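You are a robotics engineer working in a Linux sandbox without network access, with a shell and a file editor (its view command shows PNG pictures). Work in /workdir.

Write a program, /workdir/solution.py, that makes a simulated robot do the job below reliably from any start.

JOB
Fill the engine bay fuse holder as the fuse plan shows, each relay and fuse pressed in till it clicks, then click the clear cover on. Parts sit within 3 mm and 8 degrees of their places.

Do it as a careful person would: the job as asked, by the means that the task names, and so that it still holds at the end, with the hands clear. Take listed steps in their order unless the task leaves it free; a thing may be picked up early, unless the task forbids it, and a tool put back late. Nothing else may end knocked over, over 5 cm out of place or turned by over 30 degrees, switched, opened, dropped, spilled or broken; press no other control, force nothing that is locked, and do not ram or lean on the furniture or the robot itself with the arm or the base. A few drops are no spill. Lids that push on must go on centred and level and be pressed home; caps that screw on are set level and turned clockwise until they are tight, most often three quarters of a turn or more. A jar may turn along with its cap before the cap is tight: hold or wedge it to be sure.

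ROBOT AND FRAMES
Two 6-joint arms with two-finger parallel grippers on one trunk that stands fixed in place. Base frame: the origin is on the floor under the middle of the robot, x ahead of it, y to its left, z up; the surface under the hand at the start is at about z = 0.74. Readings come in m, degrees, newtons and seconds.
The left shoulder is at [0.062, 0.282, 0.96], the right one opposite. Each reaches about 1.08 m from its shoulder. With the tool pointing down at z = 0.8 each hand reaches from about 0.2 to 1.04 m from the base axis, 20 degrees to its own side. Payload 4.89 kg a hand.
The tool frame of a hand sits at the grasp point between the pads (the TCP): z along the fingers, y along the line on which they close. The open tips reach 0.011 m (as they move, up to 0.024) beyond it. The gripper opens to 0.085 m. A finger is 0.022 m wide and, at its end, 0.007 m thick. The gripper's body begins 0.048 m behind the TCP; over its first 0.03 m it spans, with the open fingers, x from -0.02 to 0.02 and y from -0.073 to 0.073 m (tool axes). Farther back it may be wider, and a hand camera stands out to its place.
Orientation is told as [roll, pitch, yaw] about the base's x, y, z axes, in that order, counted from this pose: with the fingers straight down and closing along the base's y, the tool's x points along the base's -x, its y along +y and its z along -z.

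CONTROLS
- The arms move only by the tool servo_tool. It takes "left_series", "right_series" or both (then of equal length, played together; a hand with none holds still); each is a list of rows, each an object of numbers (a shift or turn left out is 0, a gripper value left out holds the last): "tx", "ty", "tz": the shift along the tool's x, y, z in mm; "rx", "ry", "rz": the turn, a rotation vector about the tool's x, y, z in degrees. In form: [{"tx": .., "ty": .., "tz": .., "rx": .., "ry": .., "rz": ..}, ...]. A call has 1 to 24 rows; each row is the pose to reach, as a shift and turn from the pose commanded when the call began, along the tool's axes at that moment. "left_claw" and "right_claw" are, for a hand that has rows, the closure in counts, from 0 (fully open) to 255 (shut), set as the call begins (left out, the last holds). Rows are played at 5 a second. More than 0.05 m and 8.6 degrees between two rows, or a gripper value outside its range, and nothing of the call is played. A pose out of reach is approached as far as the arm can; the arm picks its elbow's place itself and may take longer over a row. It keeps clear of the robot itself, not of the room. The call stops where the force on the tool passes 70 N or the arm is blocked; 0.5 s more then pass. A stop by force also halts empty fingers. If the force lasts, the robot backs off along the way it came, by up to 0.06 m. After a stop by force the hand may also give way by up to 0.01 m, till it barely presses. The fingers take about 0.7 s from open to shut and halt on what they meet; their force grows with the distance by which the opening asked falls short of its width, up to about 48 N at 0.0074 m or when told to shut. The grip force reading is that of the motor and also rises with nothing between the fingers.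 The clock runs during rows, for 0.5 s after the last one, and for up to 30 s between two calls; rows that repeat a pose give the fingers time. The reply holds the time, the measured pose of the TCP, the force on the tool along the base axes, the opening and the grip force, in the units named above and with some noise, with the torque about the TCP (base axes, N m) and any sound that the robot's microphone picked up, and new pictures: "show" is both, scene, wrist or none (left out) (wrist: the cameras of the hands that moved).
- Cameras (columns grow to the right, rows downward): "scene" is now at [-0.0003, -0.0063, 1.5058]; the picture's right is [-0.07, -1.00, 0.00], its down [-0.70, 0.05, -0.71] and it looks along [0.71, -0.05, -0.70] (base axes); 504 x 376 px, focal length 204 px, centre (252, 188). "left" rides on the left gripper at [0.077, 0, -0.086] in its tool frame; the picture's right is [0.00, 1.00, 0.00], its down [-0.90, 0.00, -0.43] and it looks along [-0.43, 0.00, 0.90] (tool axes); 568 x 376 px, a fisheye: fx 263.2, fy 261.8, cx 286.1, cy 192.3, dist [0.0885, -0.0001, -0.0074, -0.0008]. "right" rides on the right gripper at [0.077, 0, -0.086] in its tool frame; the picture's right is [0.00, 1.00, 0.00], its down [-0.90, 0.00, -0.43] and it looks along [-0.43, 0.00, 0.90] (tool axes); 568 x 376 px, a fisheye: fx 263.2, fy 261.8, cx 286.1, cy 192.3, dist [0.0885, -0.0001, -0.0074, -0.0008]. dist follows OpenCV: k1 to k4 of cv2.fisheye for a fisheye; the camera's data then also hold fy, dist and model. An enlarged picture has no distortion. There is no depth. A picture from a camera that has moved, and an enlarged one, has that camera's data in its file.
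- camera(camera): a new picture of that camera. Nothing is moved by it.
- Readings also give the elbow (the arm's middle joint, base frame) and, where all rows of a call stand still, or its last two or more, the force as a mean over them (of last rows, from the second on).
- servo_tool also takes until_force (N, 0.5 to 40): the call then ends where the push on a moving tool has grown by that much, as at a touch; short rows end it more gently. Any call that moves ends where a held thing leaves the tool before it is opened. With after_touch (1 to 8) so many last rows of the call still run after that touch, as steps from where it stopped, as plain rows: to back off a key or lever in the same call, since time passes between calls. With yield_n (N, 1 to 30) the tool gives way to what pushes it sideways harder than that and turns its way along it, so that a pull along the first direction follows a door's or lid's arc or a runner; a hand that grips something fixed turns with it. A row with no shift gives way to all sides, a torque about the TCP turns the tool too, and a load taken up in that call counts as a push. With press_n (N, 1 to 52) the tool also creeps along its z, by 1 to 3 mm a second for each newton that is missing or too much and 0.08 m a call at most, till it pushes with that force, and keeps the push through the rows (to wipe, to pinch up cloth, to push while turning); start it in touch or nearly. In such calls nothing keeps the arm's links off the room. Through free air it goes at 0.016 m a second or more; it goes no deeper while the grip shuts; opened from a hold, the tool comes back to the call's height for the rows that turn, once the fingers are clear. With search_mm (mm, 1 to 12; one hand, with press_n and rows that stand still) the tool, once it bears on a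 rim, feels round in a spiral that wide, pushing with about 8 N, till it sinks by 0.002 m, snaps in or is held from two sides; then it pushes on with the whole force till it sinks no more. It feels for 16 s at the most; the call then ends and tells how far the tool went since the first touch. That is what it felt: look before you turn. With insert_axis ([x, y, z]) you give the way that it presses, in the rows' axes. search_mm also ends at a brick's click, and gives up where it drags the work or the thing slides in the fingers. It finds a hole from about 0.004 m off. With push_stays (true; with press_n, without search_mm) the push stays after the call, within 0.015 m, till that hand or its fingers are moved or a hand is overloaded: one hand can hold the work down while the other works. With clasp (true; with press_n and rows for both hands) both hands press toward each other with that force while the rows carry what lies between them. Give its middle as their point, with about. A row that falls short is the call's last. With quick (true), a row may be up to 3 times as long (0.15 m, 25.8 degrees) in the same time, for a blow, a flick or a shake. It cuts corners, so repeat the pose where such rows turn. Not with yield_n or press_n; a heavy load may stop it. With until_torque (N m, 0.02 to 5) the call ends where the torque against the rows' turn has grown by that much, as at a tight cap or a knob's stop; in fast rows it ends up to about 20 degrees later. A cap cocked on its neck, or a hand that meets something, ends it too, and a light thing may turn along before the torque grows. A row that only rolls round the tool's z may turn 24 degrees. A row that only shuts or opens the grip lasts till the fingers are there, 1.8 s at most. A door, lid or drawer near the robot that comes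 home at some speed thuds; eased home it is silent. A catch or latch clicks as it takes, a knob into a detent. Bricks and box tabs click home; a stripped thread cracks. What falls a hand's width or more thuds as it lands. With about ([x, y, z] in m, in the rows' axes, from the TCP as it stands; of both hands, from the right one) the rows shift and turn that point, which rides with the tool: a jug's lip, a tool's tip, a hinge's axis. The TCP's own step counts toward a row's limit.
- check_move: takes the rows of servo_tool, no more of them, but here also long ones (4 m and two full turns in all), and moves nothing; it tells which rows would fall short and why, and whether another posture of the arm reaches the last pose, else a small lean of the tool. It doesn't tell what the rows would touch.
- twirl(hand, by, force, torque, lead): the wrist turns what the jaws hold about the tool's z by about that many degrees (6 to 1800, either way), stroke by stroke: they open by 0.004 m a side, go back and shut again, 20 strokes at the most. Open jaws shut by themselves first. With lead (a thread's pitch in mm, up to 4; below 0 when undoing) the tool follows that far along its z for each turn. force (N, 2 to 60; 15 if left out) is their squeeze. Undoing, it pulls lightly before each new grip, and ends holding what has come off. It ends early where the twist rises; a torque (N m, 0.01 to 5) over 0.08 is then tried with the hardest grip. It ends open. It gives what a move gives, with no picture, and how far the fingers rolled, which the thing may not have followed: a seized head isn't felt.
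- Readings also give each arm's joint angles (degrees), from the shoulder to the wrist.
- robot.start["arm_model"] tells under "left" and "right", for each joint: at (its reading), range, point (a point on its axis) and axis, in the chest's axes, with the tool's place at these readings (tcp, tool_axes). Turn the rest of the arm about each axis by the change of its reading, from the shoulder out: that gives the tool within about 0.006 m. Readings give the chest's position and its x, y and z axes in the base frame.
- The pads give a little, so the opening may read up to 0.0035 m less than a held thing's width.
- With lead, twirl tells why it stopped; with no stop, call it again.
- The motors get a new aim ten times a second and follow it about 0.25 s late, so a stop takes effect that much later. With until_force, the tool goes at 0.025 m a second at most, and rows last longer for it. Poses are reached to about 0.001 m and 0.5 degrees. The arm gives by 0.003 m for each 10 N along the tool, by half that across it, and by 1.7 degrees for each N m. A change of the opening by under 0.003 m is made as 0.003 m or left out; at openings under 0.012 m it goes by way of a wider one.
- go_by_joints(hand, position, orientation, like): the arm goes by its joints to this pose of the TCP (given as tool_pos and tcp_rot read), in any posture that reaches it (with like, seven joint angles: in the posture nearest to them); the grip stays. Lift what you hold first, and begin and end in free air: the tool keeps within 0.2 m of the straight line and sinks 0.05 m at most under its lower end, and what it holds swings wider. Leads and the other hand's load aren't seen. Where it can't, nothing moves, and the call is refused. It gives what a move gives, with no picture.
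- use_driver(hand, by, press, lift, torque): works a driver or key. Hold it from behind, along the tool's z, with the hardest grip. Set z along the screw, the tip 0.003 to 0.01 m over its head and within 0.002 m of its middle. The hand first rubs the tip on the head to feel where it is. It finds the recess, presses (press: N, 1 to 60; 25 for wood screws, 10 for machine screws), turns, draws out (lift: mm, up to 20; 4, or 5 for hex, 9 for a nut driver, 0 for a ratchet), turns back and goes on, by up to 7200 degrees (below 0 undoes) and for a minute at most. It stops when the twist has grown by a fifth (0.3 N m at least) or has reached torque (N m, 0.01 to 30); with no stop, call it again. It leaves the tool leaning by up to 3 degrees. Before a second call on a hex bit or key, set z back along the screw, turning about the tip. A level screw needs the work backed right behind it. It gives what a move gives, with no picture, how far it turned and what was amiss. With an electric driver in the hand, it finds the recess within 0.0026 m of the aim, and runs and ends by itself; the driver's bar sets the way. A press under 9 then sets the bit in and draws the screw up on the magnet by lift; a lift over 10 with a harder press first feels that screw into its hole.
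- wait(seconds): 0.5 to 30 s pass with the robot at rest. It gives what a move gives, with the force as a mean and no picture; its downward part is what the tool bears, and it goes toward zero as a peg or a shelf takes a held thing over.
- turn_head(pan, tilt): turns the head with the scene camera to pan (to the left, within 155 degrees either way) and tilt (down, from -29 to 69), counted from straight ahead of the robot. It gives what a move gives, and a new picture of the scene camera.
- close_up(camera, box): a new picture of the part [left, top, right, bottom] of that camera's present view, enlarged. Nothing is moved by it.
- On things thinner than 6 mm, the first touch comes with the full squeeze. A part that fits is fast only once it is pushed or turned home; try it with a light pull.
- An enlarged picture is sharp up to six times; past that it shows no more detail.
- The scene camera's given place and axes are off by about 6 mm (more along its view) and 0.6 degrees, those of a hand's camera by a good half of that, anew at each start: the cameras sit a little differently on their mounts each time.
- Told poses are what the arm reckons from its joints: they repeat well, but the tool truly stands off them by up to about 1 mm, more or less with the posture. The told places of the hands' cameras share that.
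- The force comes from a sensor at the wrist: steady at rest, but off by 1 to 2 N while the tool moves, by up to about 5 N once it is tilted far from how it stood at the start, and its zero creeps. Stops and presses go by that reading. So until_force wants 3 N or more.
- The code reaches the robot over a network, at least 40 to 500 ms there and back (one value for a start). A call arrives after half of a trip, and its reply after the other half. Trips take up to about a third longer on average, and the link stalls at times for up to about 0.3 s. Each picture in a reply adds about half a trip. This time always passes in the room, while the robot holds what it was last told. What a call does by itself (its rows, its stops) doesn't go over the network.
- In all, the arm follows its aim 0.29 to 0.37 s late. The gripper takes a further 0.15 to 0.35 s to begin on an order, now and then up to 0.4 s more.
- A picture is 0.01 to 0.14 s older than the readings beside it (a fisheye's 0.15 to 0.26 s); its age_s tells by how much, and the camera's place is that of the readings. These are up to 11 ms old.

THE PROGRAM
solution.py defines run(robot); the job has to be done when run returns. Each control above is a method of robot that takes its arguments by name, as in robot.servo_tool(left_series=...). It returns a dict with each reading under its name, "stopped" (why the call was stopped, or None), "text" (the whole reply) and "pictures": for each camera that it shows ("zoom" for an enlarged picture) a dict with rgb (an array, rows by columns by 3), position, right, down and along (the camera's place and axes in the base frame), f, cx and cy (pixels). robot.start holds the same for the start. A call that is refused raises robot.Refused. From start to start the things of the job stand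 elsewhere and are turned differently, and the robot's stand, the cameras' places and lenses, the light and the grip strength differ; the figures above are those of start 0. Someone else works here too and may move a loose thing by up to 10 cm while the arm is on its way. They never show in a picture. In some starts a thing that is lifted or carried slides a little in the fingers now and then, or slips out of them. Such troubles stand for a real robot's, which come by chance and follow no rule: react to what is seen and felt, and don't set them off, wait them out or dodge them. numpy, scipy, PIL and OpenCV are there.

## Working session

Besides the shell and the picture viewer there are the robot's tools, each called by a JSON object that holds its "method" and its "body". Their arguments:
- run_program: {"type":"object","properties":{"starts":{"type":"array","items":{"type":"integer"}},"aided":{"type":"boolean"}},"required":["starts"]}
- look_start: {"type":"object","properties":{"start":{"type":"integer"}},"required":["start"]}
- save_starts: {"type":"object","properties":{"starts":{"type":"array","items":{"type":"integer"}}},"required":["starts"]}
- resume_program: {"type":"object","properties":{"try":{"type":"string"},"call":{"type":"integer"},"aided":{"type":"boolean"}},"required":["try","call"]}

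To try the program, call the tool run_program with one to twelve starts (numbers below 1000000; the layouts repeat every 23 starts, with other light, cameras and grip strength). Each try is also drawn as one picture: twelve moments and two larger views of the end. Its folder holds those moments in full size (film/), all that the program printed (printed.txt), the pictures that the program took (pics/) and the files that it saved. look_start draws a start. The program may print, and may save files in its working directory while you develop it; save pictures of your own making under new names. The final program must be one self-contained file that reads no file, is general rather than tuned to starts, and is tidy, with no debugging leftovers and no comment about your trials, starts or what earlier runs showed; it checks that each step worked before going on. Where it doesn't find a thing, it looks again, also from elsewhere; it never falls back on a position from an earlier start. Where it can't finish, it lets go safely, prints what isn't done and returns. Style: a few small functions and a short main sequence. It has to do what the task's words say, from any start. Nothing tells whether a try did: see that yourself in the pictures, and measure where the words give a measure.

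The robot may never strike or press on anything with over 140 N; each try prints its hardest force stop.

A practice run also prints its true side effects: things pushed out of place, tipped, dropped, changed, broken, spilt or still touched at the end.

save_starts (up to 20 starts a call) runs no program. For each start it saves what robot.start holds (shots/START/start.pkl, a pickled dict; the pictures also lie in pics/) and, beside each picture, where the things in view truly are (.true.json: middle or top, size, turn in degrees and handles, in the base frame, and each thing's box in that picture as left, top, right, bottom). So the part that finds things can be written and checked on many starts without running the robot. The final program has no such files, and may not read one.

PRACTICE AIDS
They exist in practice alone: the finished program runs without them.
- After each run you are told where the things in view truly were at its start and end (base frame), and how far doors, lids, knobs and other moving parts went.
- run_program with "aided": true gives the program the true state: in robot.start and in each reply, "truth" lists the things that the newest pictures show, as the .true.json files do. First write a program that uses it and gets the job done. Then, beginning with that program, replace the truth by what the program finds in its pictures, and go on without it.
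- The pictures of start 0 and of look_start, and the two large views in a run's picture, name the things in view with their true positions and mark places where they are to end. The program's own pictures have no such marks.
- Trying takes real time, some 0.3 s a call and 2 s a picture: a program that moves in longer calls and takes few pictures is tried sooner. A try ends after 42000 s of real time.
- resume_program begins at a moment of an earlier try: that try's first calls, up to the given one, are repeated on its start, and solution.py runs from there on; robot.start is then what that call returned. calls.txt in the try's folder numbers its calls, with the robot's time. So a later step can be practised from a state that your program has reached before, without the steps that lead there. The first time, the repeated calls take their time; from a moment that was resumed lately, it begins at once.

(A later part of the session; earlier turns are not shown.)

View /workdir/pics/m.png

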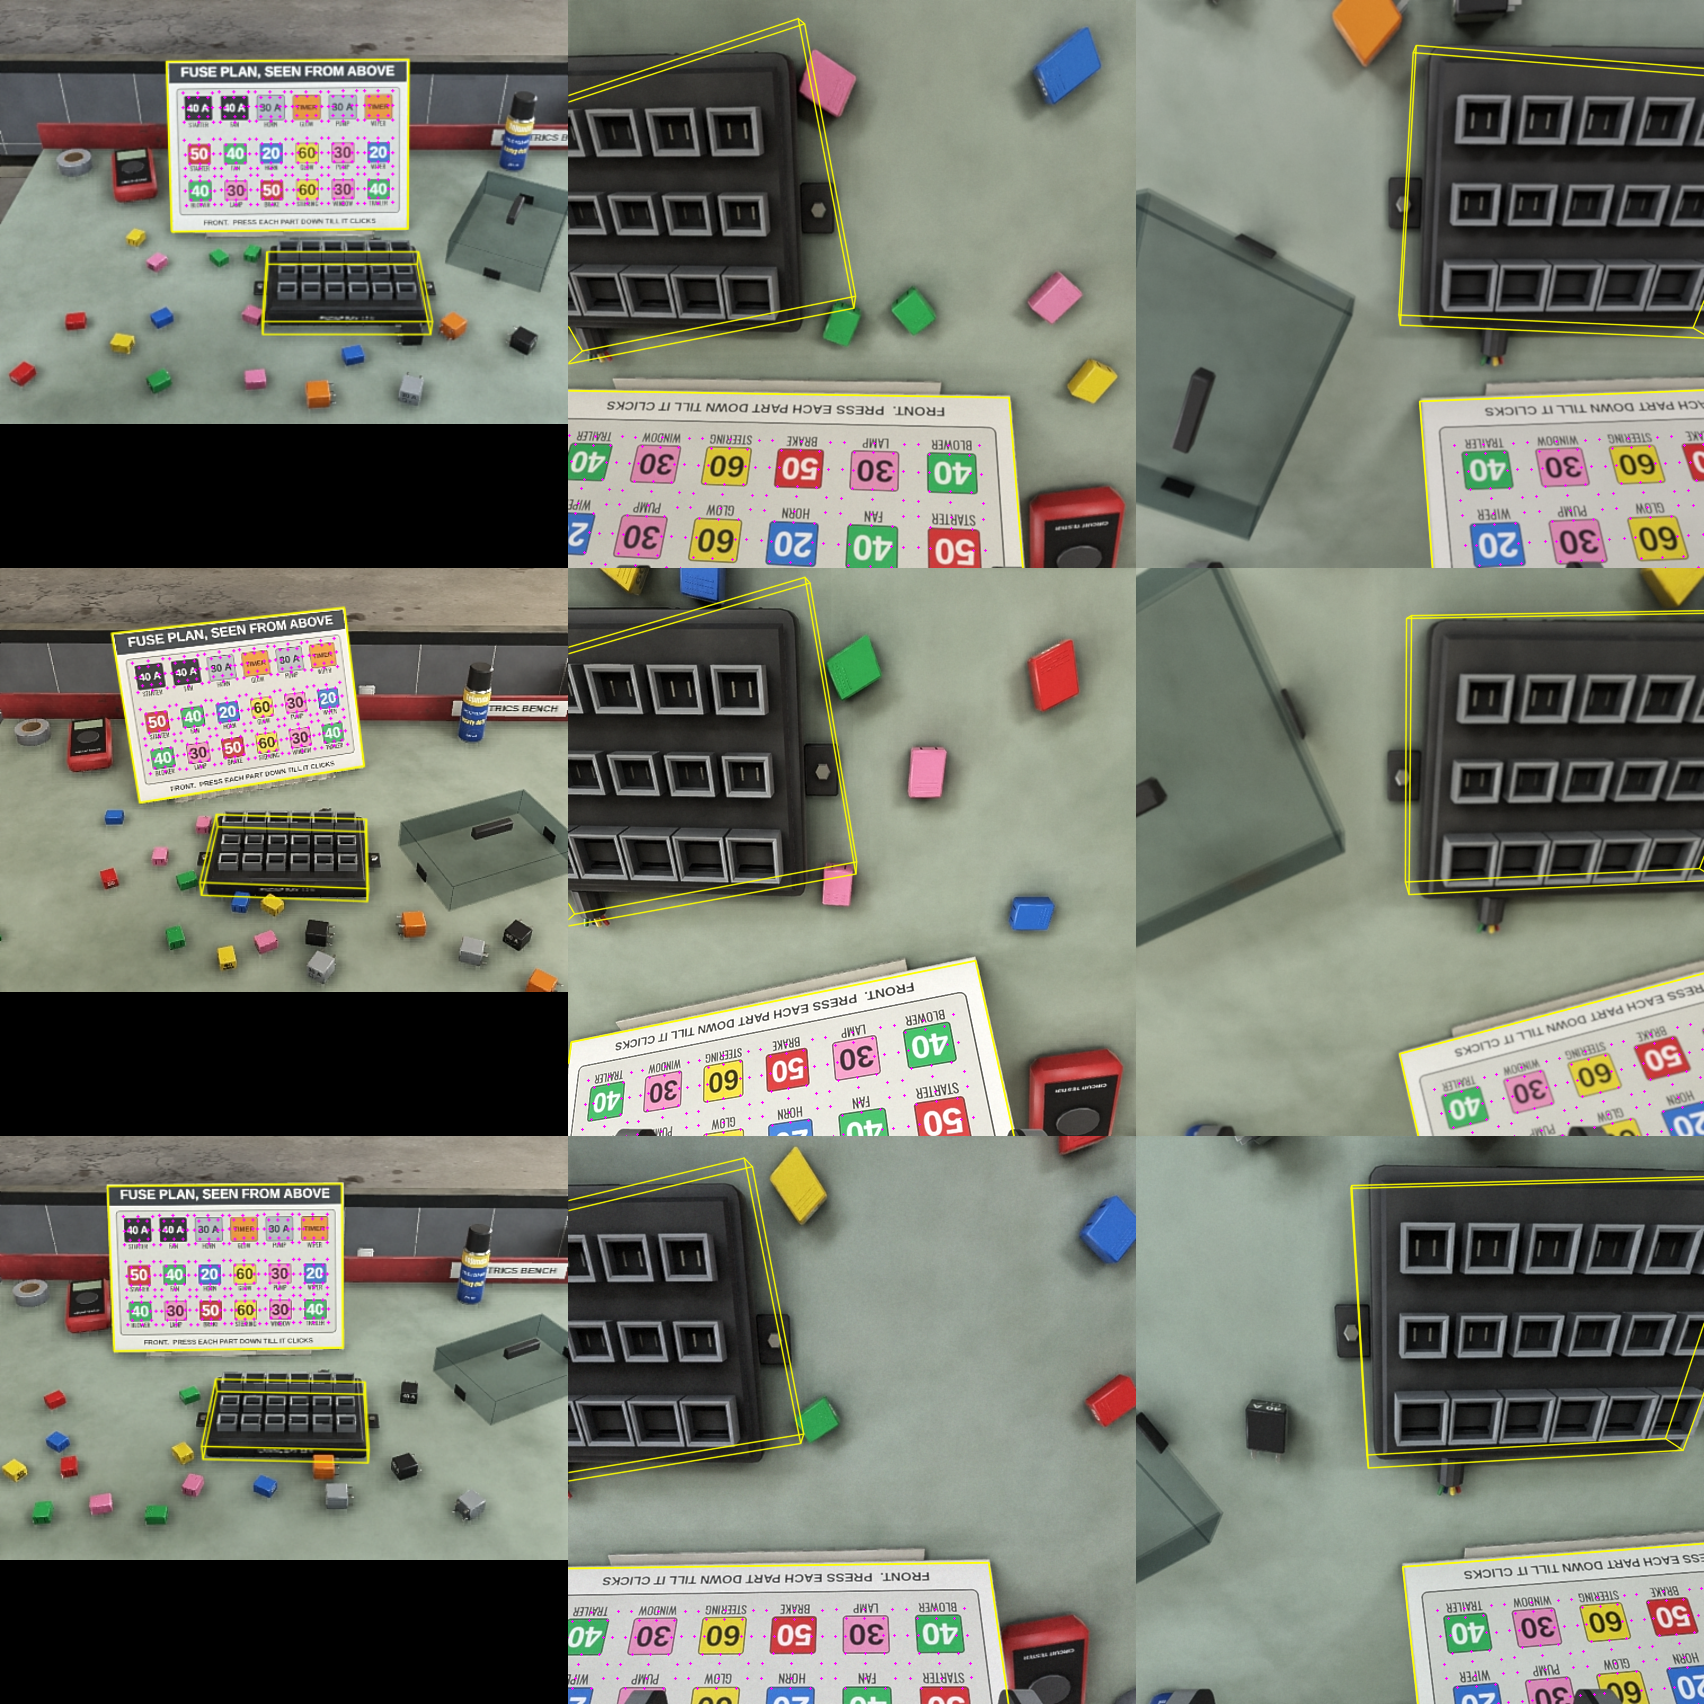

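```bash
cd /workdir; ls; ls src runs; wc -l src/*.py; cat src/a_geom.py src/b_arm.py
```

```text
body.py
cal0.npy
dev.py
fit_holder.py
lib.py
mont.py
mot.py
pics
runs
shots
show_truth.py
solution.py
src
start0
t_bias.py
t_cal.py
t_card.py
t_col.py
t_face.py
t_fit.py
t_id.py
t_plan.py
runs:
002_start1
003_start0
004_start0
005_start0
006_start0
007_start0
008_start0
009_start0
010_start0
011_start0
011_start1
012_start0
013_start0
014_start0
015_start1
015_start2
015_start3
015_start4
015_start5
015_start6

src:
a_geom.py
b_arm.py
c_holder.py
d_bench.py
e_see.py
f_plan.py
g_work.py
x_aided.py
x_collect.py
y_collect.py
y_slip.py
  160 src/a_geom.py
  116 src/b_arm.py
  126 src/c_holder.py
   71 src/d_bench.py
  137 src/e_see.py
  108 src/f_plan.py
  112 src/g_work.py
   82 src/x_aided.py
   32 src/x_collect.py
   28 src/y_collect.py
   19 src/y_slip.py
  991 total
"""Fill the engine bay fuse holder as its plan shows, then click the cover on.

Every part is brought upright on the table by one or two regrips, taken across its
thickness, and pressed into its socket until it clicks. Poses are 4 x 4 matrices in
the base frame; lengths are in metres and angles in degrees.
"""
import functools
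import itertools
from dataclasses import dataclass, replace

import cv2
import numpy as np
from scipy.ndimage import binary_fill_holes
from scipy.optimize import least_squares, minimize
from scipy.spatial.transform import Rotation

TABLE = 0.74
UP = np.array([0.0, 0.0, 1.0])
FLIP = np.diag([-1.0, 1.0, -1.0, 1.0])
CORNERS = np.array(list(itertools.product((-1, 1), repeat=3)))


# ---------------------------------------------------------------- geometry

def frame(p=(0, 0, 0), yaw=0, pitch=0, roll=0):
    (cr, cp, cy), (sr, sp, sy) = (f(np.radians([roll, pitch, yaw])) for f in (np.cos, np.sin))
    return np.array([[cy * cp, cy * sp * sr - sy * cr, cy * sp * cr + sy * sr, p[0]],
                     [sy * cp, sy * sp * sr + cy * cr, sy * sp * cr - cy * sr, p[1]],
                     [-sp, cp * sr, cp * cr, p[2]],
                     [0, 0, 0, 1.0]])


def inverse(pose):
    return np.linalg.inv(pose)


def apply(pose, points):
    return np.asarray(points) @ pose[:3, :3].T + pose[:3, 3]


def raised(pose, height):
    return frame((0, 0, height)) @ pose


def heading(vector):
    return np.degrees(np.arctan2(vector[1], vector[0]))


def distance(a, b):
    return np.linalg.norm(a[:3, 3] - b[:3, 3])


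def angle(a, b):
    return np.degrees(np.arccos(np.clip((np.sum(a[:3, :3] * b[:3, :3]) - 1) / 2, -1, 1)))


def nudge(v):
    """The small pose change given by a shift and a rotation vector in radians."""
    pose = frame(v[:3])
    pose[:3, :3] = Rotation.from_rotvec(v[3:]).as_matrix()
    return pose


def box(x, y, z):
    """A box from its ranges, as the matrix that maps the cube of side 2 onto it."""
    ranges = np.array([x, y, z], float)
    return frame(ranges.mean(1)) @ np.diag([*np.abs(ranges[:, 1] - ranges[:, 0]) / 2, 1])


def clearance(these, those, enough=0.02):
    """The least gap between two sets of boxes by separating axes, up to `enough`."""
    a, b = np.reshape(these, (-1, 4, 4)), np.reshape(those, (-1, 4, 4))
    reach = [np.abs(s[:, :3, :3]).sum(2) for s in (a, b)]
    apart = np.abs(a[:, None, :3, 3] - b[None, :, :3, 3]) - reach[0][:, None] - reach[1][None]
    i, j = np.nonzero(apart.max(2) < enough)
    if not len(i):
        return enough
    ea, eb = a[i, :3, :3].transpose(0, 2, 1), b[j, :3, :3].transpose(0, 2, 1)
    edges = np.concatenate([ea, eb], 1)
    axes = np.concatenate([edges, np.cross(ea[:, :, None], eb[:, None]).reshape(-1, 9, 3)], 1)
    axes /= np.linalg.norm(axes, axis=2, keepdims=True) + 1e-12
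    gap = np.abs(np.einsum("nij,nj->ni", axes, a[i, :3, 3] - b[j, :3, 3]))
    gap -= np.abs(axes @ edges.transpose(0, 2, 1)).sum(2)
    return min(enough, gap.max(1).min())


# ---------------------------------------------------------------- pictures

class View:
    """A pinhole picture and the pose of its camera."""

    def __init__(self, picture, mount=np.eye(4)):
        self.rgb = np.asarray(picture["rgb"], np.float32)
        self.f, self.centre = picture["f"], np.array([picture["cx"], picture["cy"]]) - 0.5
        axes = np.stack([picture[k] for k in ("right", "down", "along")], 1)
        self.told = frame(picture["position"])
        self.told[:3, :3] = Rotation.from_matrix(axes).as_matrix()
        self.pose = self.told @ mount

    def project(self, points):
        local = (np.asarray(points) - self.pose[:3, 3]) @ self.pose[:3, :3]
        return self.centre + self.f * local[..., :2] / np.maximum(local[..., 2:], 1e-3)

    def on_level(self, pixels, z):
        """Where the rays through these pixels meet the height z."""
        xy = (np.asarray(pixels) - self.centre) / self.f
        rays = np.concatenate([xy, np.ones_like(xy[..., :1])], -1) @ self.pose[:3, :3].T
        return self.pose[:3, 3] + rays * ((z - self.pose[2, 3]) / rays[..., 2])[..., None]

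    def covered(self, boxes):
        """The pixels that show any of these boxes."""
        mask = np.zeros(self.rgb.shape[:2], np.uint8)
        for solid in boxes:
            cv2.fillConvexPoly(mask, cv2.convexHull(self.project(apply(solid, CORNERS)).round().astype(np.int32)), 1)
        return mask > 0

    def sample(self, image, points):
        """The values of an image of this view at points in space."""
        return sample(image, self.project(points))

    def scale(self, point):
        """Pixels per metre at this point."""
        return self.f / ((point - self.pose[:3, 3]) @ self.pose[:3, 2])


def sample(image, pixels):
    where = pixels.reshape(-1, pixels.shape[-2], 2).astype(np.float32)
    values = cv2.remap(image.astype(np.float32, copy=False), where, None, cv2.INTER_LINEAR, borderValue=(np.nan,) * 4)
    return values.reshape(pixels.shape[:-1] + image.shape[2:])


def search(score, centre, span, step, yaws):
    """The place near `centre` and the yaw with the best score(places, yaw), as a pose, and that score."""
    xs, ys = (np.arange(-s, s + step / 2, step) for s in span)
    places = centre + np.array([(x, y, 0) for x in xs for y in ys])
    scores = np.array([score(places, yaw) for yaw in yaws])
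    turn, place = np.unravel_index(scores.argmax(), scores.shape)

    def moved(v):
        return places[place] + [v[0] * step, v[1] * step, 0], yaws[turn] + (yaws[1] - yaws[0]) * v[2]

    best = minimize(lambda v: -score(*moved(v)), np.zeros(3), method="Nelder-Mead",
                    options=dict(initial_simplex=np.vstack([np.zeros(3), np.eye(3) / 2]), xatol=0.03, fatol=1))
    return frame(*moved(best.x)), -best.fun


def zoom(robot, camera, wide, points, mount=np.eye(4)):
    """An enlarged view of the points; `wide` is the camera's present whole picture."""
    local = apply(inverse(View(wide, mount).pose), points)
    off_axis = np.linalg.norm(local[:, :2], axis=1, keepdims=True) + 1e-9
    spread = off_axis / np.maximum(local[:, 2:], 1e-3)
    if "dist" in wide:
        theta = np.arctan2(off_axis, local[:, 2:])
        spread = theta * (1 + sum(k * theta ** (2 * i + 2) for i, k in enumerate(wide["dist"])))
    pixels = [wide["cx"], wide["cy"]] + wide["f"] * spread * local[:, :2] / off_axis
    size = np.array(wide["rgb"].shape[1::-1])
    low, high = np.clip(pixels.min(0), 0, size - 40), np.clip(pixels.max(0), 40, size)
    reply = robot.close_up(camera=camera, box=[int(v) for v in (*low, *high)])
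    return View(reply["pictures"]["zoom"], mount)


# ---------------------------------------------------------------- the arms

FINGER = 0.011
SHOULDER = np.array([0.06, 0.42, 0.96])
UPPER_ARM, FOREARM, WRIST_OFFSET, WRIST_LINK, HAND_LENGTH = 0.425, 0.392, 0.134, 0.1, 0.242
STRETCH_LIMIT, TWIST_LIMIT = 0.810, 170
CAMERA = np.array([0.077, 0.0, -0.086])


def tool_pose(p, yaw=0, pitch=0, roll=0):
    return frame(p, yaw, pitch, roll) @ FLIP


def tip_length(gap):
    """How far the fingers reach beyond the TCP at this opening."""
    return np.interp(gap, [0.02, 0.035, 0.052, 0.085], [0.024, 0.0232, 0.0205, 0.011])


@functools.cache
def hand_boxes(gap):
    """The gripper's body, its plug, the camera and the fingers at this opening, in the tool frame."""
    tip = tip_length(gap)
    boxes = [box((-0.02, 0.02), (-0.073, 0.073), (-0.1, -0.048)),
             box((-0.04, 0.04), (-0.04, 0.04), (-0.2, -0.092)),
             box((-0.06, -0.035), (-0.015, 0.015), (-0.125, -0.083)),
             frame(CAMERA, pitch=-25.5) @ box((-0.018, 0.018), (-0.018, 0.018), (-0.03, 0.006))]
    for side in (-1, 1):
        for half, thick, start, end in ((FINGER, 0.007, 0, 0.007), (FINGER, 0.014, 0.006, 0.036),
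                                        (0.015, 0.027, 0.035, 0.055), (0.02, 0.038, 0.053, 0.075)):
            boxes.append(box((-half, half), (side * gap / 2, side * (gap / 2 + thick)), (tip - end, tip - start)))
    return np.array(boxes)


class Blocked(Exception):
    """A move could not be planned or was stopped."""


class Arm:
    def __init__(self, robot, name):
        self.robot, self.name = robot, name
        self.side = 1 if name == "left" else -1
        self.shoulder = SHOULDER * [1, self.side, 1]
        self.wide = robot.start["pictures"][name]
        self.mount, self.holder = np.eye(4), None
        self.read(robot.start)
        self.aim = self.pose
        self.lens = inverse(self.pose) @ View(self.wide).told

    def read(self, reply):
        roll, pitch, yaw = reply[self.name + "_tcp_rot"]
        self.pose = tool_pose(reply[self.name + "_tool_pos"], yaw, pitch, roll)
        self.gap = reply[self.name + "_finger_gap"]
        self.force = np.array(reply[self.name + "_force"])
        return reply

    def posture(self, poses):
        """For tool poses: the stretch of the arm, the last joint's angle, the arm's azimuth and both wrist joints."""
        along = poses[..., :3, 2]
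        wrist = poses[..., :3, 3] - HAND_LENGTH * along
        out = wrist - self.shoulder
        radius = np.maximum(np.hypot(out[..., 0], out[..., 1]), 0.2)
        azimuth = np.arctan2(out[..., 1], out[..., 0]) + self.side * np.arcsin(WRIST_OFFSET / radius)
        across = np.stack([-np.sin(azimuth), np.cos(azimuth), 0 * azimuth], -1)
        link = np.cross(along, across)
        link /= np.linalg.norm(link, axis=-1, keepdims=True)
        inner = wrist - WRIST_LINK * link
        stretch = np.linalg.norm(inner + self.side * WRIST_OFFSET * across - self.shoulder, axis=-1)
        twist = np.degrees(np.arctan2(-np.sum(link * poses[..., :3, 1], -1), -np.sum(link * poses[..., :3, 0], -1)))
        return stretch, twist, np.degrees(azimuth), np.stack([wrist, inner], -2)

    def reaches(self, poses):
        stretch, twist, _, joints = self.posture(np.asarray(poses))
        return bool(np.all((stretch < STRETCH_LIMIT) & (stretch > 0.33) & (np.abs(twist) < TWIST_LIMIT))
                    and joints[..., 2].min() > TABLE + 0.11)

    def line(self, start, end, step=0.04, turn=8):
        """Poses on the straight way to `end`, turning the way that the last joint allows."""
        ends = []
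        for pose in (start, end):
            roll, pitch, yaw = Rotation.from_matrix((pose @ FLIP)[:3, :3]).as_euler("xyz", degrees=True)
            _, twist, azimuth, _ = self.posture(pose)
            ends.append(np.array([*pose[:3, 3], yaw + 360 * round((azimuth + twist - yaw) / 360), pitch, roll]))
        change = ends[1] - ends[0]
        count = int(max(np.linalg.norm(change[:3]) / step, np.linalg.norm(change[3:]) / turn)) + 1
        return [tool_pose(v[:3], *v[3:]) for v in ends[0] + np.outer(np.arange(1, count + 1) / count, change)]

    def play(self, poses, gap=None, **options):
        """Send the tool through the poses, setting the opening first if one is given."""
        if gap is not None:
            options[self.name + "_claw"] = int(np.clip((0.087 - gap) / 0.000346, 0, 255)) if gap else 255
        for first in range(0, len(poses), 24):
            chunk, rows = poses[first:first + 24], []
            for pose in chunk:
                local = inverse(self.aim) @ pose
                values = [*local[:3, 3] * 1000, *Rotation.from_matrix(local[:3, :3]).as_rotvec(degrees=True)]
                rows.append(dict(zip(("tx", "ty", "tz", "rx", "ry", "rz"), np.round(values, 3).tolist())))
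            reply = self.read(self.robot.servo_tool(**{self.name + "_series": rows}, **options))
            cut_short = reply["stopped"] or "press_n" in options or distance(self.pose, chunk[-1]) > 0.02
            self.aim = self.pose if cut_short else chunk[-1]
            if cut_short:
                break
        return reply

    def go(self, poses, gap=None):
        """Play poses that should lie in free air."""
        stopped = self.play(poses, gap)["stopped"]
        if stopped or distance(self.pose, poses[-1]) > 0.02:
            raise Blocked(f"the {self.name} arm was held up: {stopped}")

    def look(self, points):
        """An enlarged view of these points from where the hand is."""
        camera = self.pose @ self.lens
        wide = dict(self.wide, position=camera[:3, 3], right=camera[:3, 0], down=camera[:3, 1], along=camera[:3, 2])
        return zoom(self.robot, self.name, wide, points, self.mount)
```

```bash
cd /workdir; cat src/c_holder.py src/d_bench.py
```

```text
# ---------------------------------------------------------------- the holder and its plan

@dataclass(frozen=True)
class Shape:
    """What is gripped, upright in its own frame: x across its width, y across its thickness, z to its top."""
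    size: tuple
    pins: float
    rim: float
    depth: float


FUSE = Shape((0.022, 0.016, 0.028), pins=0.0, rim=0.0466, depth=0.0106)
RELAY = Shape((0.028, 0.024, 0.038), pins=0.009, rim=0.053, depth=0.02)
HANDLE = Shape((0.065, 0.014, 0.018), pins=0.0, rim=0.078, depth=0.0)
SHELL = box((-0.125, 0.125), (-0.08, 0.08), (-0.061, -0.009))
ROWS = ((0.048, RELAY), (-0.002, FUSE), (-0.046, FUSE))
PITCH, SOCKET_WALL = 0.0364, 0.0035
SOCKETS = [(np.array([x, (2.5 - column) * PITCH, shape.rim]), shape) for x, shape in ROWS for column in range(6)]
HOLDER = np.array([box((-0.081, 0.081), (-0.126, 0.126), (0, 0.027)), box((-0.077, 0.077), (-0.122, 0.122), (0, 0.033)),
                   box((-0.016, 0.016), (-0.147, 0.147), (0, 0.014)), box((0.08, 0.116), (-0.063, -0.038), (0, 0.027)),
                   *(box((x - shape.size[1] / 2 - 0.004, x + shape.size[1] / 2 + 0.004), (-0.11, 0.11), (0, shape.rim))
                     for x, shape in ROWS)])
BENCH_X, BENCH_Y = (-0.272, 0.25), (-0.61, 0.61)
SURROUNDINGS = np.array([box((-0.29, 0.5), (-0.7, 0.7), (-0.1, 0.001)), box((0.24, 0.5), (-0.7, 0.7), (0, 0.18)),
                         box((-0.3, 0.5), (0.63, 0.9), (0, 0.12)), box((-0.3, 0.5), (-0.9, -0.63), (0, 0.12))])
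CARD_LEAN = frame((0, 0, 0.006), pitch=30)
CARD = np.array([CARD_LEAN @ box((-0.006, 0.03), (-0.215, 0.215), (0, 0.305)), box((-0.014, 0.1), (-0.215, 0.215), (0, 0.012))])
CARD_CELLS = np.array([(0, (2.5 - column) * 0.063, up) for up in (0.218, 0.1365, 0.0725) for column in range(6)])


def rim_points(inset=0.0, spread=(-0.3, 0, 0.3)):
    """Points on the outer top edges of all sockets, and their outward normals, in the holder's frame."""
    points, normals = [], []
    for (centre, shape), (axis, sign), along in itertools.product(SOCKETS, ((0, -1), (0, 1), (1, -1), (1, 1)), spread):
        outer = np.array(shape.size[1::-1]) + 2 * SOCKET_WALL
        normals.append(sign * np.eye(3)[axis])
        points.append(centre + normals[-1] * (outer[axis] / 2 - inset) + np.eye(3)[1 - axis] * along * outer[1 - axis])
    return np.array(points), np.array(normals)


def locate(view, image, marks, weights, centre, span, step, yaws):
    """The pose on the table at which the weighted marks gather the most of the image, and that score."""
    blurred = cv2.GaussianBlur(image, (0, 0), 0.4 * step * view.scale(centre))

    def score(places, yaw):
        values = view.sample(blurred, places[..., None, :] + apply(frame(yaw=yaw), marks))
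        return np.nansum((values - np.nanmean(blurred)) * weights, -1) / np.abs(weights).sum()

    return search(score, centre, span, step, yaws)


def locate_body(view, centre, span):
    """Find the holder roughly, as a dark body of its size with lighter table around it."""
    xs, ys = np.linspace(-0.065, 0.065, 12), np.linspace(-0.11, 0.11, 12)
    inside = [(x, y, 0.03) for x in xs for y in (-0.115, -0.09, -0.04, 0.04, 0.09, 0.115)] + [(-0.07, y, 0.013) for y in ys]
    around = [(x, y, 0.01) for x in xs for y in (-0.142, 0.142)] + [(x, y, z) for y in ys for x, z in ((-0.095, 0), (0.09, 0.05))]
    grey = view.rgb.mean(2)
    rim = round(0.008 * view.scale(centre))
    light = cv2.morphologyEx(grey, cv2.MORPH_OPEN, np.ones((rim, rim), np.uint8)) / np.percentile(grey, 75)
    weights = np.repeat([-1.0, 1.5], [len(inside), len(around)])
    return locate(view, np.clip(light, 0.35, 0.6), np.array(inside + around), weights, centre, span, 0.008, np.arange(-15, 16, 3))


def locate_sockets(view, guess):
    """Refine the holder's pose by its light socket rims, with dark holes in them and dark lanes between the rows."""
    rims, _ = rim_points(0.0015)
    holes = [centre + [x, y, 0] for centre, _ in SOCKETS for x in (-0.003, 0.003) for y in (-0.007, 0.007)]
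    lanes = [(x, y, 0.044) for x in (-0.066, -0.024, 0.02) for y in np.linspace(-0.105, 0.105, 36)]
    weights = np.repeat([1.0, -1.2], [len(rims), len(holes) + len(lanes)])
    grey = view.rgb.mean(2)
    brightness = np.log(np.minimum(grey, np.percentile(grey, 90) * 0.6) + 8)
    return locate(view, brightness, np.vstack([rims, holes, lanes]), weights, guess[:3, 3], (0.012, 0.012), 0.002,
                  heading(guess[:, 0]) + np.arange(-3, 4, 1.5))[0]


def cell_frames(half):
    """For each square of the plan, in the card's frame, eight points on a square of this half width around its middle."""
    ring = half * np.array([(0, y, z) for y in (-1, 0, 1) for z in (-1, 0, 1) if y or z])
    return apply(CARD_LEAN, CARD_CELLS[:, None] + ring)


def locate_card(view, centre, span, step, yaws):
    """Find the plan card by the coloured squares of its two rows of fuses."""
    marks = np.concatenate([cell_frames(half)[6:] for half in (0.0165, 0.0255)]).reshape(-1, 3)
    vivid = np.minimum(np.ptp(view.rgb, axis=2) / (view.rgb.max(2) + 30), 0.35)
    return locate(view, vivid, marks, np.repeat([1.0, -1.0], len(marks) // 2), centre, span, step, yaws)


def rim_edges(view, holder, reach):
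    """Which rim points show a clear light-to-dark edge within `reach`, and the pixels of those edges."""
    points, normals = rim_points()
    points, normals = apply(holder, points), normals @ holder[:3, :3].T
    offsets = np.linspace(-reach, reach, 31)
    probes = points[:, None] + normals[:, None] * offsets[:, None]
    grey = np.log(cv2.GaussianBlur(view.rgb.mean(2), (0, 0), 0.8) + 10)
    drop = np.nan_to_num(-np.gradient(view.sample(grey, probes), offsets * 1000, axis=1))
    best = drop.argmax(1)
    faces_away = np.sum((view.pose[:3, 3] - points) * normals, 1) < 0
    seen = np.flatnonzero(faces_away & (drop.max(1) > 0.35) & (best > 0) & (best < len(offsets) - 1))
    return seen, view.project(probes[seen, best[seen]])


def calibrate(views, guess):
    """The camera's error on its mount and the holder's pose that best explain all views, and the misfit."""
    points, normals = rim_points()

    def unpack(v):
        return nudge(v[:6] / 1000), guess @ frame(v[6:9] / 1000, v[9] / 10)

    def misfit(v):
        mount, holder = unpack(v)
        errors = []
        for view, (seen, pixels) in zip(views, edges):
            view.pose = view.told @ mount
            found = apply(inverse(holder), view.on_level(pixels, holder[2, 3] + points[seen, 2]))
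            errors.append(1000 * np.sum((found - points[seen]) * normals[seen], 1))
        return np.concatenate(errors + [v[:6] * [0.3, 0.3, 0.3, 0.15, 0.15, 0.15], v[8:9]])

    edges = [rim_edges(view, locate_sockets(view, guess), 0.0015) for view in views]
    v = np.zeros(10)
    for _ in range(4):
        v = least_squares(misfit, v, loss="soft_l1", f_scale=0.3).x
        errors = np.abs(misfit(v))
        edges = [rim_edges(view, unpack(v)[1], 0.0012) for view in views]
    return (*unpack(v), np.percentile(errors, 75) / 1000 if min(len(seen) for seen, _ in edges) > 30 else np.inf)


# ---------------------------------------------------------------- what is known of the bench

@dataclass(eq=False)
class Thing:
    """A fuse, a relay or the cover, which is known by its handle."""
    colour: str
    pose: np.ndarray

    def __str__(self):
        return f"{self.colour} " + {FUSE: "fuse", RELAY: "relay", HANDLE: "cover"}[self.shape]

    @property
    def shape(self):
        return {"black": RELAY, "grey": RELAY, "orange": RELAY, "clear": HANDLE}.get(self.colour, FUSE)

    @property
    def solids(self):
        block = np.diag([*np.array(self.shape.size) / 2, 1])
        return np.array([block, SHELL] if self.shape is HANDLE else [block])

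    def boxes(self, margin=0.0):
        grown = self.solids
        grown[:, range(3), range(3)] += margin
        return self.pose @ grown

    def resting(self, place, attitude):
        """The same thing on the table at that place, turned as `attitude` is."""
        pose = attitude.copy()
        pose[:3, 3] = 0
        pose[:3, 3] = (*place[:2], TABLE - lowest(pose @ self.solids))
        return Thing(self.colour, pose)


def lowest(boxes):
    return np.min(boxes[..., 2, 3] - np.abs(boxes[..., 2, :3]).sum(-1))


class Bench:
    def __init__(self, robot):
        self.robot = robot
        self.arms = [Arm(robot, "left"), Arm(robot, "right")]
        self.holder = self.card = None
        self.wanted, self.seated, self.loose = [], {}, []

    def obstacles(self, but=None):
        boxes = [self.holder @ HOLDER, self.holder @ SURROUNDINGS, self.card @ CARD]
        boxes += [thing.boxes(0.001) for thing in self.seated.values()]
        boxes += [thing.boxes(0.003) for thing in self.loose if thing is not but]
        return np.concatenate(boxes)

    def seats(self, thing, holder):
        """The empty places of the plan for this thing, with its pose when it is home there."""
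        shape = thing.shape
        height = shape.rim - shape.depth + shape.size[2] / 2
        if shape is HANDLE:
            return [(len(SOCKETS), holder @ frame((0, 0, height), yaw)) for yaw in (90, -90)]
        return [(index, holder @ frame((*SOCKETS[index][0][:2], height), -90))
                for index, colour in enumerate(self.wanted) if colour == thing.colour and index not in self.seated]

    def spots(self, thing, attitude, near):
        """Ways to set the thing down on free table, those nearest to a point first."""
        grid = [apply(self.holder, (x, y, 0)) for x in (-0.22, -0.18, -0.14, -0.08) for y in np.arange(-0.4, 0.41, 0.05)]
        obstacles = np.array([b for b in self.obstacles(thing) if lowest(b) > TABLE - 0.05])
        for place in sorted(grid, key=lambda place: np.linalg.norm(place[:2] - near[:2])):
            for yaw in (-90, -60, -120, -30, -150, 0, 180, 30, 150, 60, 120, 90):
                there = thing.resting(place, frame(yaw=yaw) @ attitude)
                edge = min(apply(inverse(self.holder) @ b, CORNERS)[:, 0].min() for b in there.boxes())
                if edge > BENCH_X[0] + 0.03 and clearance(there.boxes(), obstacles, 0.035) >= 0.035:
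                    yield there
```

```bash
cd /workdir; cat src/e_see.py src/f_plan.py
```

```text
# ---------------------------------------------------------------- finding the loose things

HUES = {"red": (1.36, 0.06), "orange": (0.52, -0.95), "yellow": (0.16, -1.21),
        "green": (-0.97, -0.55), "blue": (-0.6, 0.67), "pink": (0.56, 0.34)}
EDGES = np.array([[np.roll((t, a, b), axis) for t in np.linspace(-0.75, 0.75, 7)]
                  for axis in range(3) for a in (-1, 1) for b in (-1, 1)])
ATTITUDES = (frame(roll=90), frame(), frame(pitch=90), frame(roll=180))


def tones(rgb):
    """Red over green, blue over green and brightness, all as logarithms."""
    log = np.log(rgb + 8)
    return np.stack([log[..., 0] - log[..., 1], log[..., 2] - log[..., 1], log.mean(-1)], -1)


def against_table(view, table):
    """The picture's tones less those of the bare table, which is fitted as a smooth background."""
    tone = tones(cv2.GaussianBlur(view.rgb, (0, 0), 1.0))
    v, u = np.indices(table.shape) / len(table) - 0.5
    terms = np.stack([u * 0 + 1, u, v, u * u, u * v, v * v], -1)
    samples, basis = tone[::5, ::5][table[::5, ::5]], terms[::5, ::5][table[::5, ::5]]
    fitted = np.zeros((6, 3))
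    fitted[0] = np.median(samples[samples[:, 2] >= np.median(samples[:, 2])], 0)
    for limit in (1.5, 1, 1):
        bare = np.all(np.abs(samples - basis @ fitted) <= limit * np.array([0.04, 0.04, 0.18]), 1)
        damping = np.diag([0, 1, 1, 3, 3, 3]) * 0.002 * bare.sum()
        fitted = np.linalg.lstsq(basis[bare].T @ basis[bare] + damping, basis[bare].T @ samples[bare], rcond=None)[0]
    return tone - terms @ fitted


def colour_masks(tone):
    chroma, brightness = tone[..., :2], tone[..., 2]
    hues = np.array(list(HUES.values()))
    strength = np.linalg.norm(hues, axis=1)
    along = chroma @ (hues.T / strength)
    masks = {name: (along.argmax(-1) == i) & (along[..., i] > 0.33 * strength[i]) for i, name in enumerate(HUES)}
    dull = np.linalg.norm(chroma - [0.04, 0.08], axis=-1) < 0.16
    masks["black"] = dull & (brightness < -0.6 - 4 * np.maximum(0, 0.08 - chroma.sum(-1)))
    masks["grey"] = dull & (brightness > -0.6) & (chroma @ [0.3, 1] > 0.055)
    return masks


def patches(view, mask):
    """The middle and the filled mask of each patch that is about as large as a part."""
    scale = view.scale(view.on_level(view.centre, TABLE + 0.02))
    disc = cv2.getStructuringElement(cv2.MORPH_ELLIPSE, (2 * round(0.003 * scale) + 1,) * 2)
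    solid = binary_fill_holes(cv2.morphologyEx(mask.astype(np.uint8), cv2.MORPH_CLOSE, disc[::2, ::2]))
    count, labels, stats, middles = cv2.connectedComponentsWithStats(cv2.morphologyEx(solid.astype(np.uint8), cv2.MORPH_OPEN, disc))
    return [(middles[i], (labels == i).astype(np.float32)) for i in range(1, count) if 1.5e-4 < stats[i, 4] / scale ** 2 < 3e-3]


def body(shape, inset=0.0002):
    x, y, z = np.array(shape.size) / 2 - inset
    return box((-x, x), (-y, y), (shape.pins - z, z))


def visible_edges(view, solid):
    """Points along the box's edges that face the camera, their outward normals in the picture,
    their weights, and whether they lie on its silhouette."""
    eye = apply(inverse(solid), view.pose[:3, 3])
    faces = (EDGES[:, 0] + EDGES[:, -1]) / 2 * eye > 1
    points = apply(solid, EDGES[faces.any(1)])
    pixels = view.project(points)
    normals = (pixels[:, -1] - pixels[:, 0]) @ [[0, 1], [-1, 0]]
    length = np.linalg.norm(normals, axis=1) + 1e-6
    normals *= (np.sign(np.sum(normals * (pixels[:, 0] - view.project(solid[:3, 3])), 1)) / length)[:, None]
    on_top = points[..., 2].min(1) > solid[2, 3]
    return points, normals[:, None], length * np.where(on_top, 1, 0.5), faces[faces.any(1)].sum(1) == 1


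def match(view, tone, patch, solid, span, step, yaws):
    """Slide and turn a box till its edges lie on steps of tone and it holds the patch; gives the pose and its score."""
    scale, centre = view.scale(solid[:3, 3]), solid[:3, 3]
    tone = cv2.GaussianBlur(tone * [2.5, 2.5, 1], (0, 0), 0.3 * step * scale).astype(np.float32)
    across = max(0.7 * step * scale, 1.0)

    def score(places, yaw):
        turned = frame(centre, yaw) @ frame(-centre) @ solid
        points, normals, weights, rim = visible_edges(view, turned)
        pixels = view.project(points + (places - centre)[..., None, None, :])
        steps = np.nan_to_num(sample(tone, pixels + across * normals) - sample(tone, pixels - across * normals))
        contrast = np.linalg.norm(steps.mean(-2), axis=-1)
        inside, outside = (np.nan_to_num(sample(patch, pixels + side * scale * normals)).mean(-1) for side in (-0.003, 0.003))
        return (contrast / (contrast + 0.2) + rim * (0.3 * inside - 0.6 * outside)) @ weights / weights.sum()

    pose, best = search(score, centre, (span, span), step, yaws)
    return pose @ frame(-centre), best


def label_cue(view, tone, pose, shape):
    """Above zero if the top end shows print, the more so if that reads upright; below zero if it shows none."""
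    width, thickness, height = shape.size
    eye = apply(inverse(pose), view.pose[:3, 3]) - [0, 0, height / 2]
    facing = eye[2] / np.linalg.norm(eye)
    grid = [[(x * width, y * thickness, height / 2) for x in np.linspace(-0.26, 0.26, 21)] for y in np.linspace(0.38, -0.38, 12)]
    brightness = view.sample(tone[..., 2], apply(pose, grid))
    if facing < 0.05 or np.isnan(brightness).any():
        return 0
    printed = np.clip(brightness[:, 5:-5].std(1).mean() / 0.025 - 1.5, -1, 1)
    upper, lower = brightness.std(1).reshape(2, -1).mean(1)
    return min(1, facing * view.scale(pose[:3, 3]) / 600) * printed + 0.3 * (facing > 0.6) * np.sign(upper - lower)


def pin_cue(view, tone, pose, shape):
    """From 0 to 1: how clearly thin blades stick out of the bottom end of a lying relay."""
    if not shape.pins or abs(pose[2, 2]) > 0.5:
        return 0
    side = np.cross(pose[:3, 2], UP)
    points = np.array([[[apply(pose, (0, 0, z)) + s * side + level * UP for s in np.arange(-14, 15) / 1000]
                        for z in (-0.0135, -0.015, -0.0165)] for level in (-0.006, 0.006)])
    seen = view.sample(np.where(view.covered([pose @ body(shape, -0.001)]), np.nan, tone[..., 2]), points)
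    ridge = np.abs(np.nan_to_num(seen[..., 3:-3] - (seen[..., :-6] + seen[..., 6:]) / 2).mean(1))
    return np.clip(np.sqrt(ridge[:, :11].max() * ridge[:, 12:].max()) / 0.08 - 0.3, 0, 1)


def identify(view, tone, middle, patch, colour, known):
    """The thing of this colour that best explains the patch, and its score; `known` things settle ties."""
    shape, found = Thing(colour, None).shape, []
    for attitude in ATTITUDES[1:2] if shape is HANDLE else ATTITUDES:
        pose = Thing(colour, None).resting((0, 0), attitude).pose
        centre = (pose @ body(shape))[:3, 3]
        pose = frame(view.on_level(middle, centre[2] + 0.002) - centre - 0.002 * UP) @ pose
        rough = match(view, tone, patch, pose @ body(shape), 0.006, 0.002, np.arange(0, 180, 10))[0] @ pose
        for quarter in (0, 90) if shape is RELAY else (0,):
            centre = (rough @ body(shape))[:3, 3]
            pose = frame(centre, quarter) @ frame(-centre) @ rough
            change, score = match(view, tone, patch, pose @ body(shape), 0.0008, 0.0008, (-3, 0, 3))
            for flip in (frame(), frame(yaw=180), frame(pitch=180), frame(roll=180)):
                variant = change @ pose @ frame(UP * shape.pins / 2) @ flip @ frame(-UP * shape.pins / 2)
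                if abs(variant[2, 3] - pose[2, 3]) < 0.001 and (shape is not HANDLE or variant[2, 2] > 0):
                    cues = label_cue(view, tone, variant, shape) + pin_cue(view, tone, variant, shape) + 0.2 * variant[2, 1]
                    familiar = any(distance(k.pose, variant) < 0.008 and angle(k.pose, variant) < 20 for k in known)
                    found.append((score + 0.1 * (cues + 0.3 * familiar), variant))
    score, pose = max(found, key=lambda pair: pair[0])
    return Thing(colour, pose), score


# ---------------------------------------------------------------- planning

SLACK, CARRY_HEIGHT = 0.01, TABLE + 0.088
BACK = frame((0, 0, -0.04))


@dataclass
class Move:
    """One pick and place; `grip` is the tool's pose in the thing's frame, `seat` the place of the plan that it fills."""
    arm: Arm
    thing: Thing
    grip: np.ndarray
    goal: np.ndarray
    seat: int = None

    @property
    def width(self):
        return np.abs(self.grip[:3, 1]) @ self.thing.shape.size

    @property
    def load(self):
        return inverse(self.grip) @ self.thing.solids


def grips(shape, ups, sunk=0.0, axes=(0, 1, 2), slides=(0,)):
    """Grips, plainest first, that keep the fingertips off the floor whichever of the axes `ups` points up."""
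    middle = -np.sum(ups, 0) / np.linalg.norm(np.sum(ups, 0))
    for slide, tilt, axis, sign in itertools.product(slides, (0, 8, -8, 15, -15, 22, -22, 30, -30, 40, -40), axes, (1, -1)):
        closing = sign * np.eye(3)[axis]
        along = Rotation.from_rotvec(closing * tilt, degrees=True).apply(middle)
        if np.abs(np.dot(ups, closing)).max() > 0.5 or np.dot(ups, along).max() > -0.49:
            continue
        across = np.cross(closing, along)
        tip = UP * (axis != 2) * shape.pins / 2 + 0.002 * along + slide * across
        for up in ups:
            floor = sunk + 0.0025 - np.abs(up) @ shape.size / 2
            tip += up * max(0, floor + FINGER * abs(across @ up) - tip @ up)
        grip = frame(tip - tip_length(shape.size[axis]) * along)
        grip[:3, :3] = np.stack([across, closing, along], 1)
        yield grip


def aloft(tool, load=()):
    """The tool raised till the fingers and their load clear all that lies on the table."""
    return raised(tool, max(0, CARRY_HEIGHT - lowest(tool @ np.array([*hand_boxes(0), *load]))))


def workable(move, pose, obstacles):
    """Can the arm come to, hold and leave the thing at this pose?"""
    tool = pose @ move.grip
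    if not move.arm.reaches([tool, tool @ BACK, aloft(tool @ BACK), aloft(tool, move.load)]):
        return False
    way = np.array([tool, tool @ frame((0, 0, -0.02)), tool @ BACK, raised(tool, 0.03), aloft(tool, move.load)])
    return clearance(way[:, None] @ hand_boxes(move.width + SLACK), obstacles) > 0.0005


def can_pick(move, pose, obstacles):
    sight = apply(pose @ move.grip @ BACK, CAMERA) - pose[:3, 3]
    return sight[2] > 0.62 * np.linalg.norm(sight) and workable(move, pose, obstacles)


def insertions(bench, thing, obstacles):
    """The ways to hold the thing that work at one of its seats."""
    shape = thing.shape
    moves = [Move(arm, thing, grip, pose, seat)
             for grip in grips(shape, [UP], shape.depth, axes=(1, 0) if shape is HANDLE else (1,))
             for arm in sorted(bench.arms, key=lambda arm: -arm.side * thing.pose[1, 3])
             for seat, pose in bench.seats(thing, arm.holder)]
    return [move for move in moves if workable(move, move.goal, obstacles)]


def first_move(bench, thing, pose, count, endings, obstacles):
    """The first of `count` moves that bring the thing from this pose to one of the endings, or None."""
    if count == 1:
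        return next((move for move in endings if can_pick(move, pose, obstacles)), None)
    attitude, slides = np.eye(4), (0,)
    if count > moves_needed(pose):
        attitude, slides = pose, (0, 0.005, -0.005, 0.01, -0.01)
    elif count == 3:
        attitude = frame(roll=90)
    holds = [Move(arm, thing, grip, pose) for grip in grips(thing.shape, np.round([pose[2, :3], attitude[2, :3]]), slides=slides)
             for arm in sorted(bench.arms, key=lambda arm: -arm.side * pose[1, 3])]
    holds = list(itertools.islice((move for move in holds if can_pick(move, pose, obstacles)), 6))
    near = (pose[:3, 3] + 2 * bench.holder[:3, 3]) / 3
    for there in itertools.islice(bench.spots(thing, attitude, near), 180 if holds else 0):
        move = next((move for move in holds if workable(move, there.pose, obstacles)), None)
        if move and first_move(bench, thing, there.pose, count - 1, endings, obstacles):
            return replace(move, goal=there.pose)
    return None


def moves_needed(pose):
    """One move seats an upright thing; each quarter turn that it lacks takes another."""
    return round(2 - pose[2, 2])


def next_move(bench, things):
    """The next move for the thing that is easiest to seat, or None."""
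    things = sorted(things, key=lambda thing: (moves_needed(thing.pose), distance(thing.pose, bench.holder @ frame((-0.2, 0, 0)))))
    for extra, thing in itertools.product((0, 1), things):
        obstacles = bench.obstacles(thing)
        endings = insertions(bench, thing, obstacles)
        move = endings and first_move(bench, thing, thing.pose, moves_needed(thing.pose) + extra, endings, obstacles)
        if move:
            return move
    return None
```

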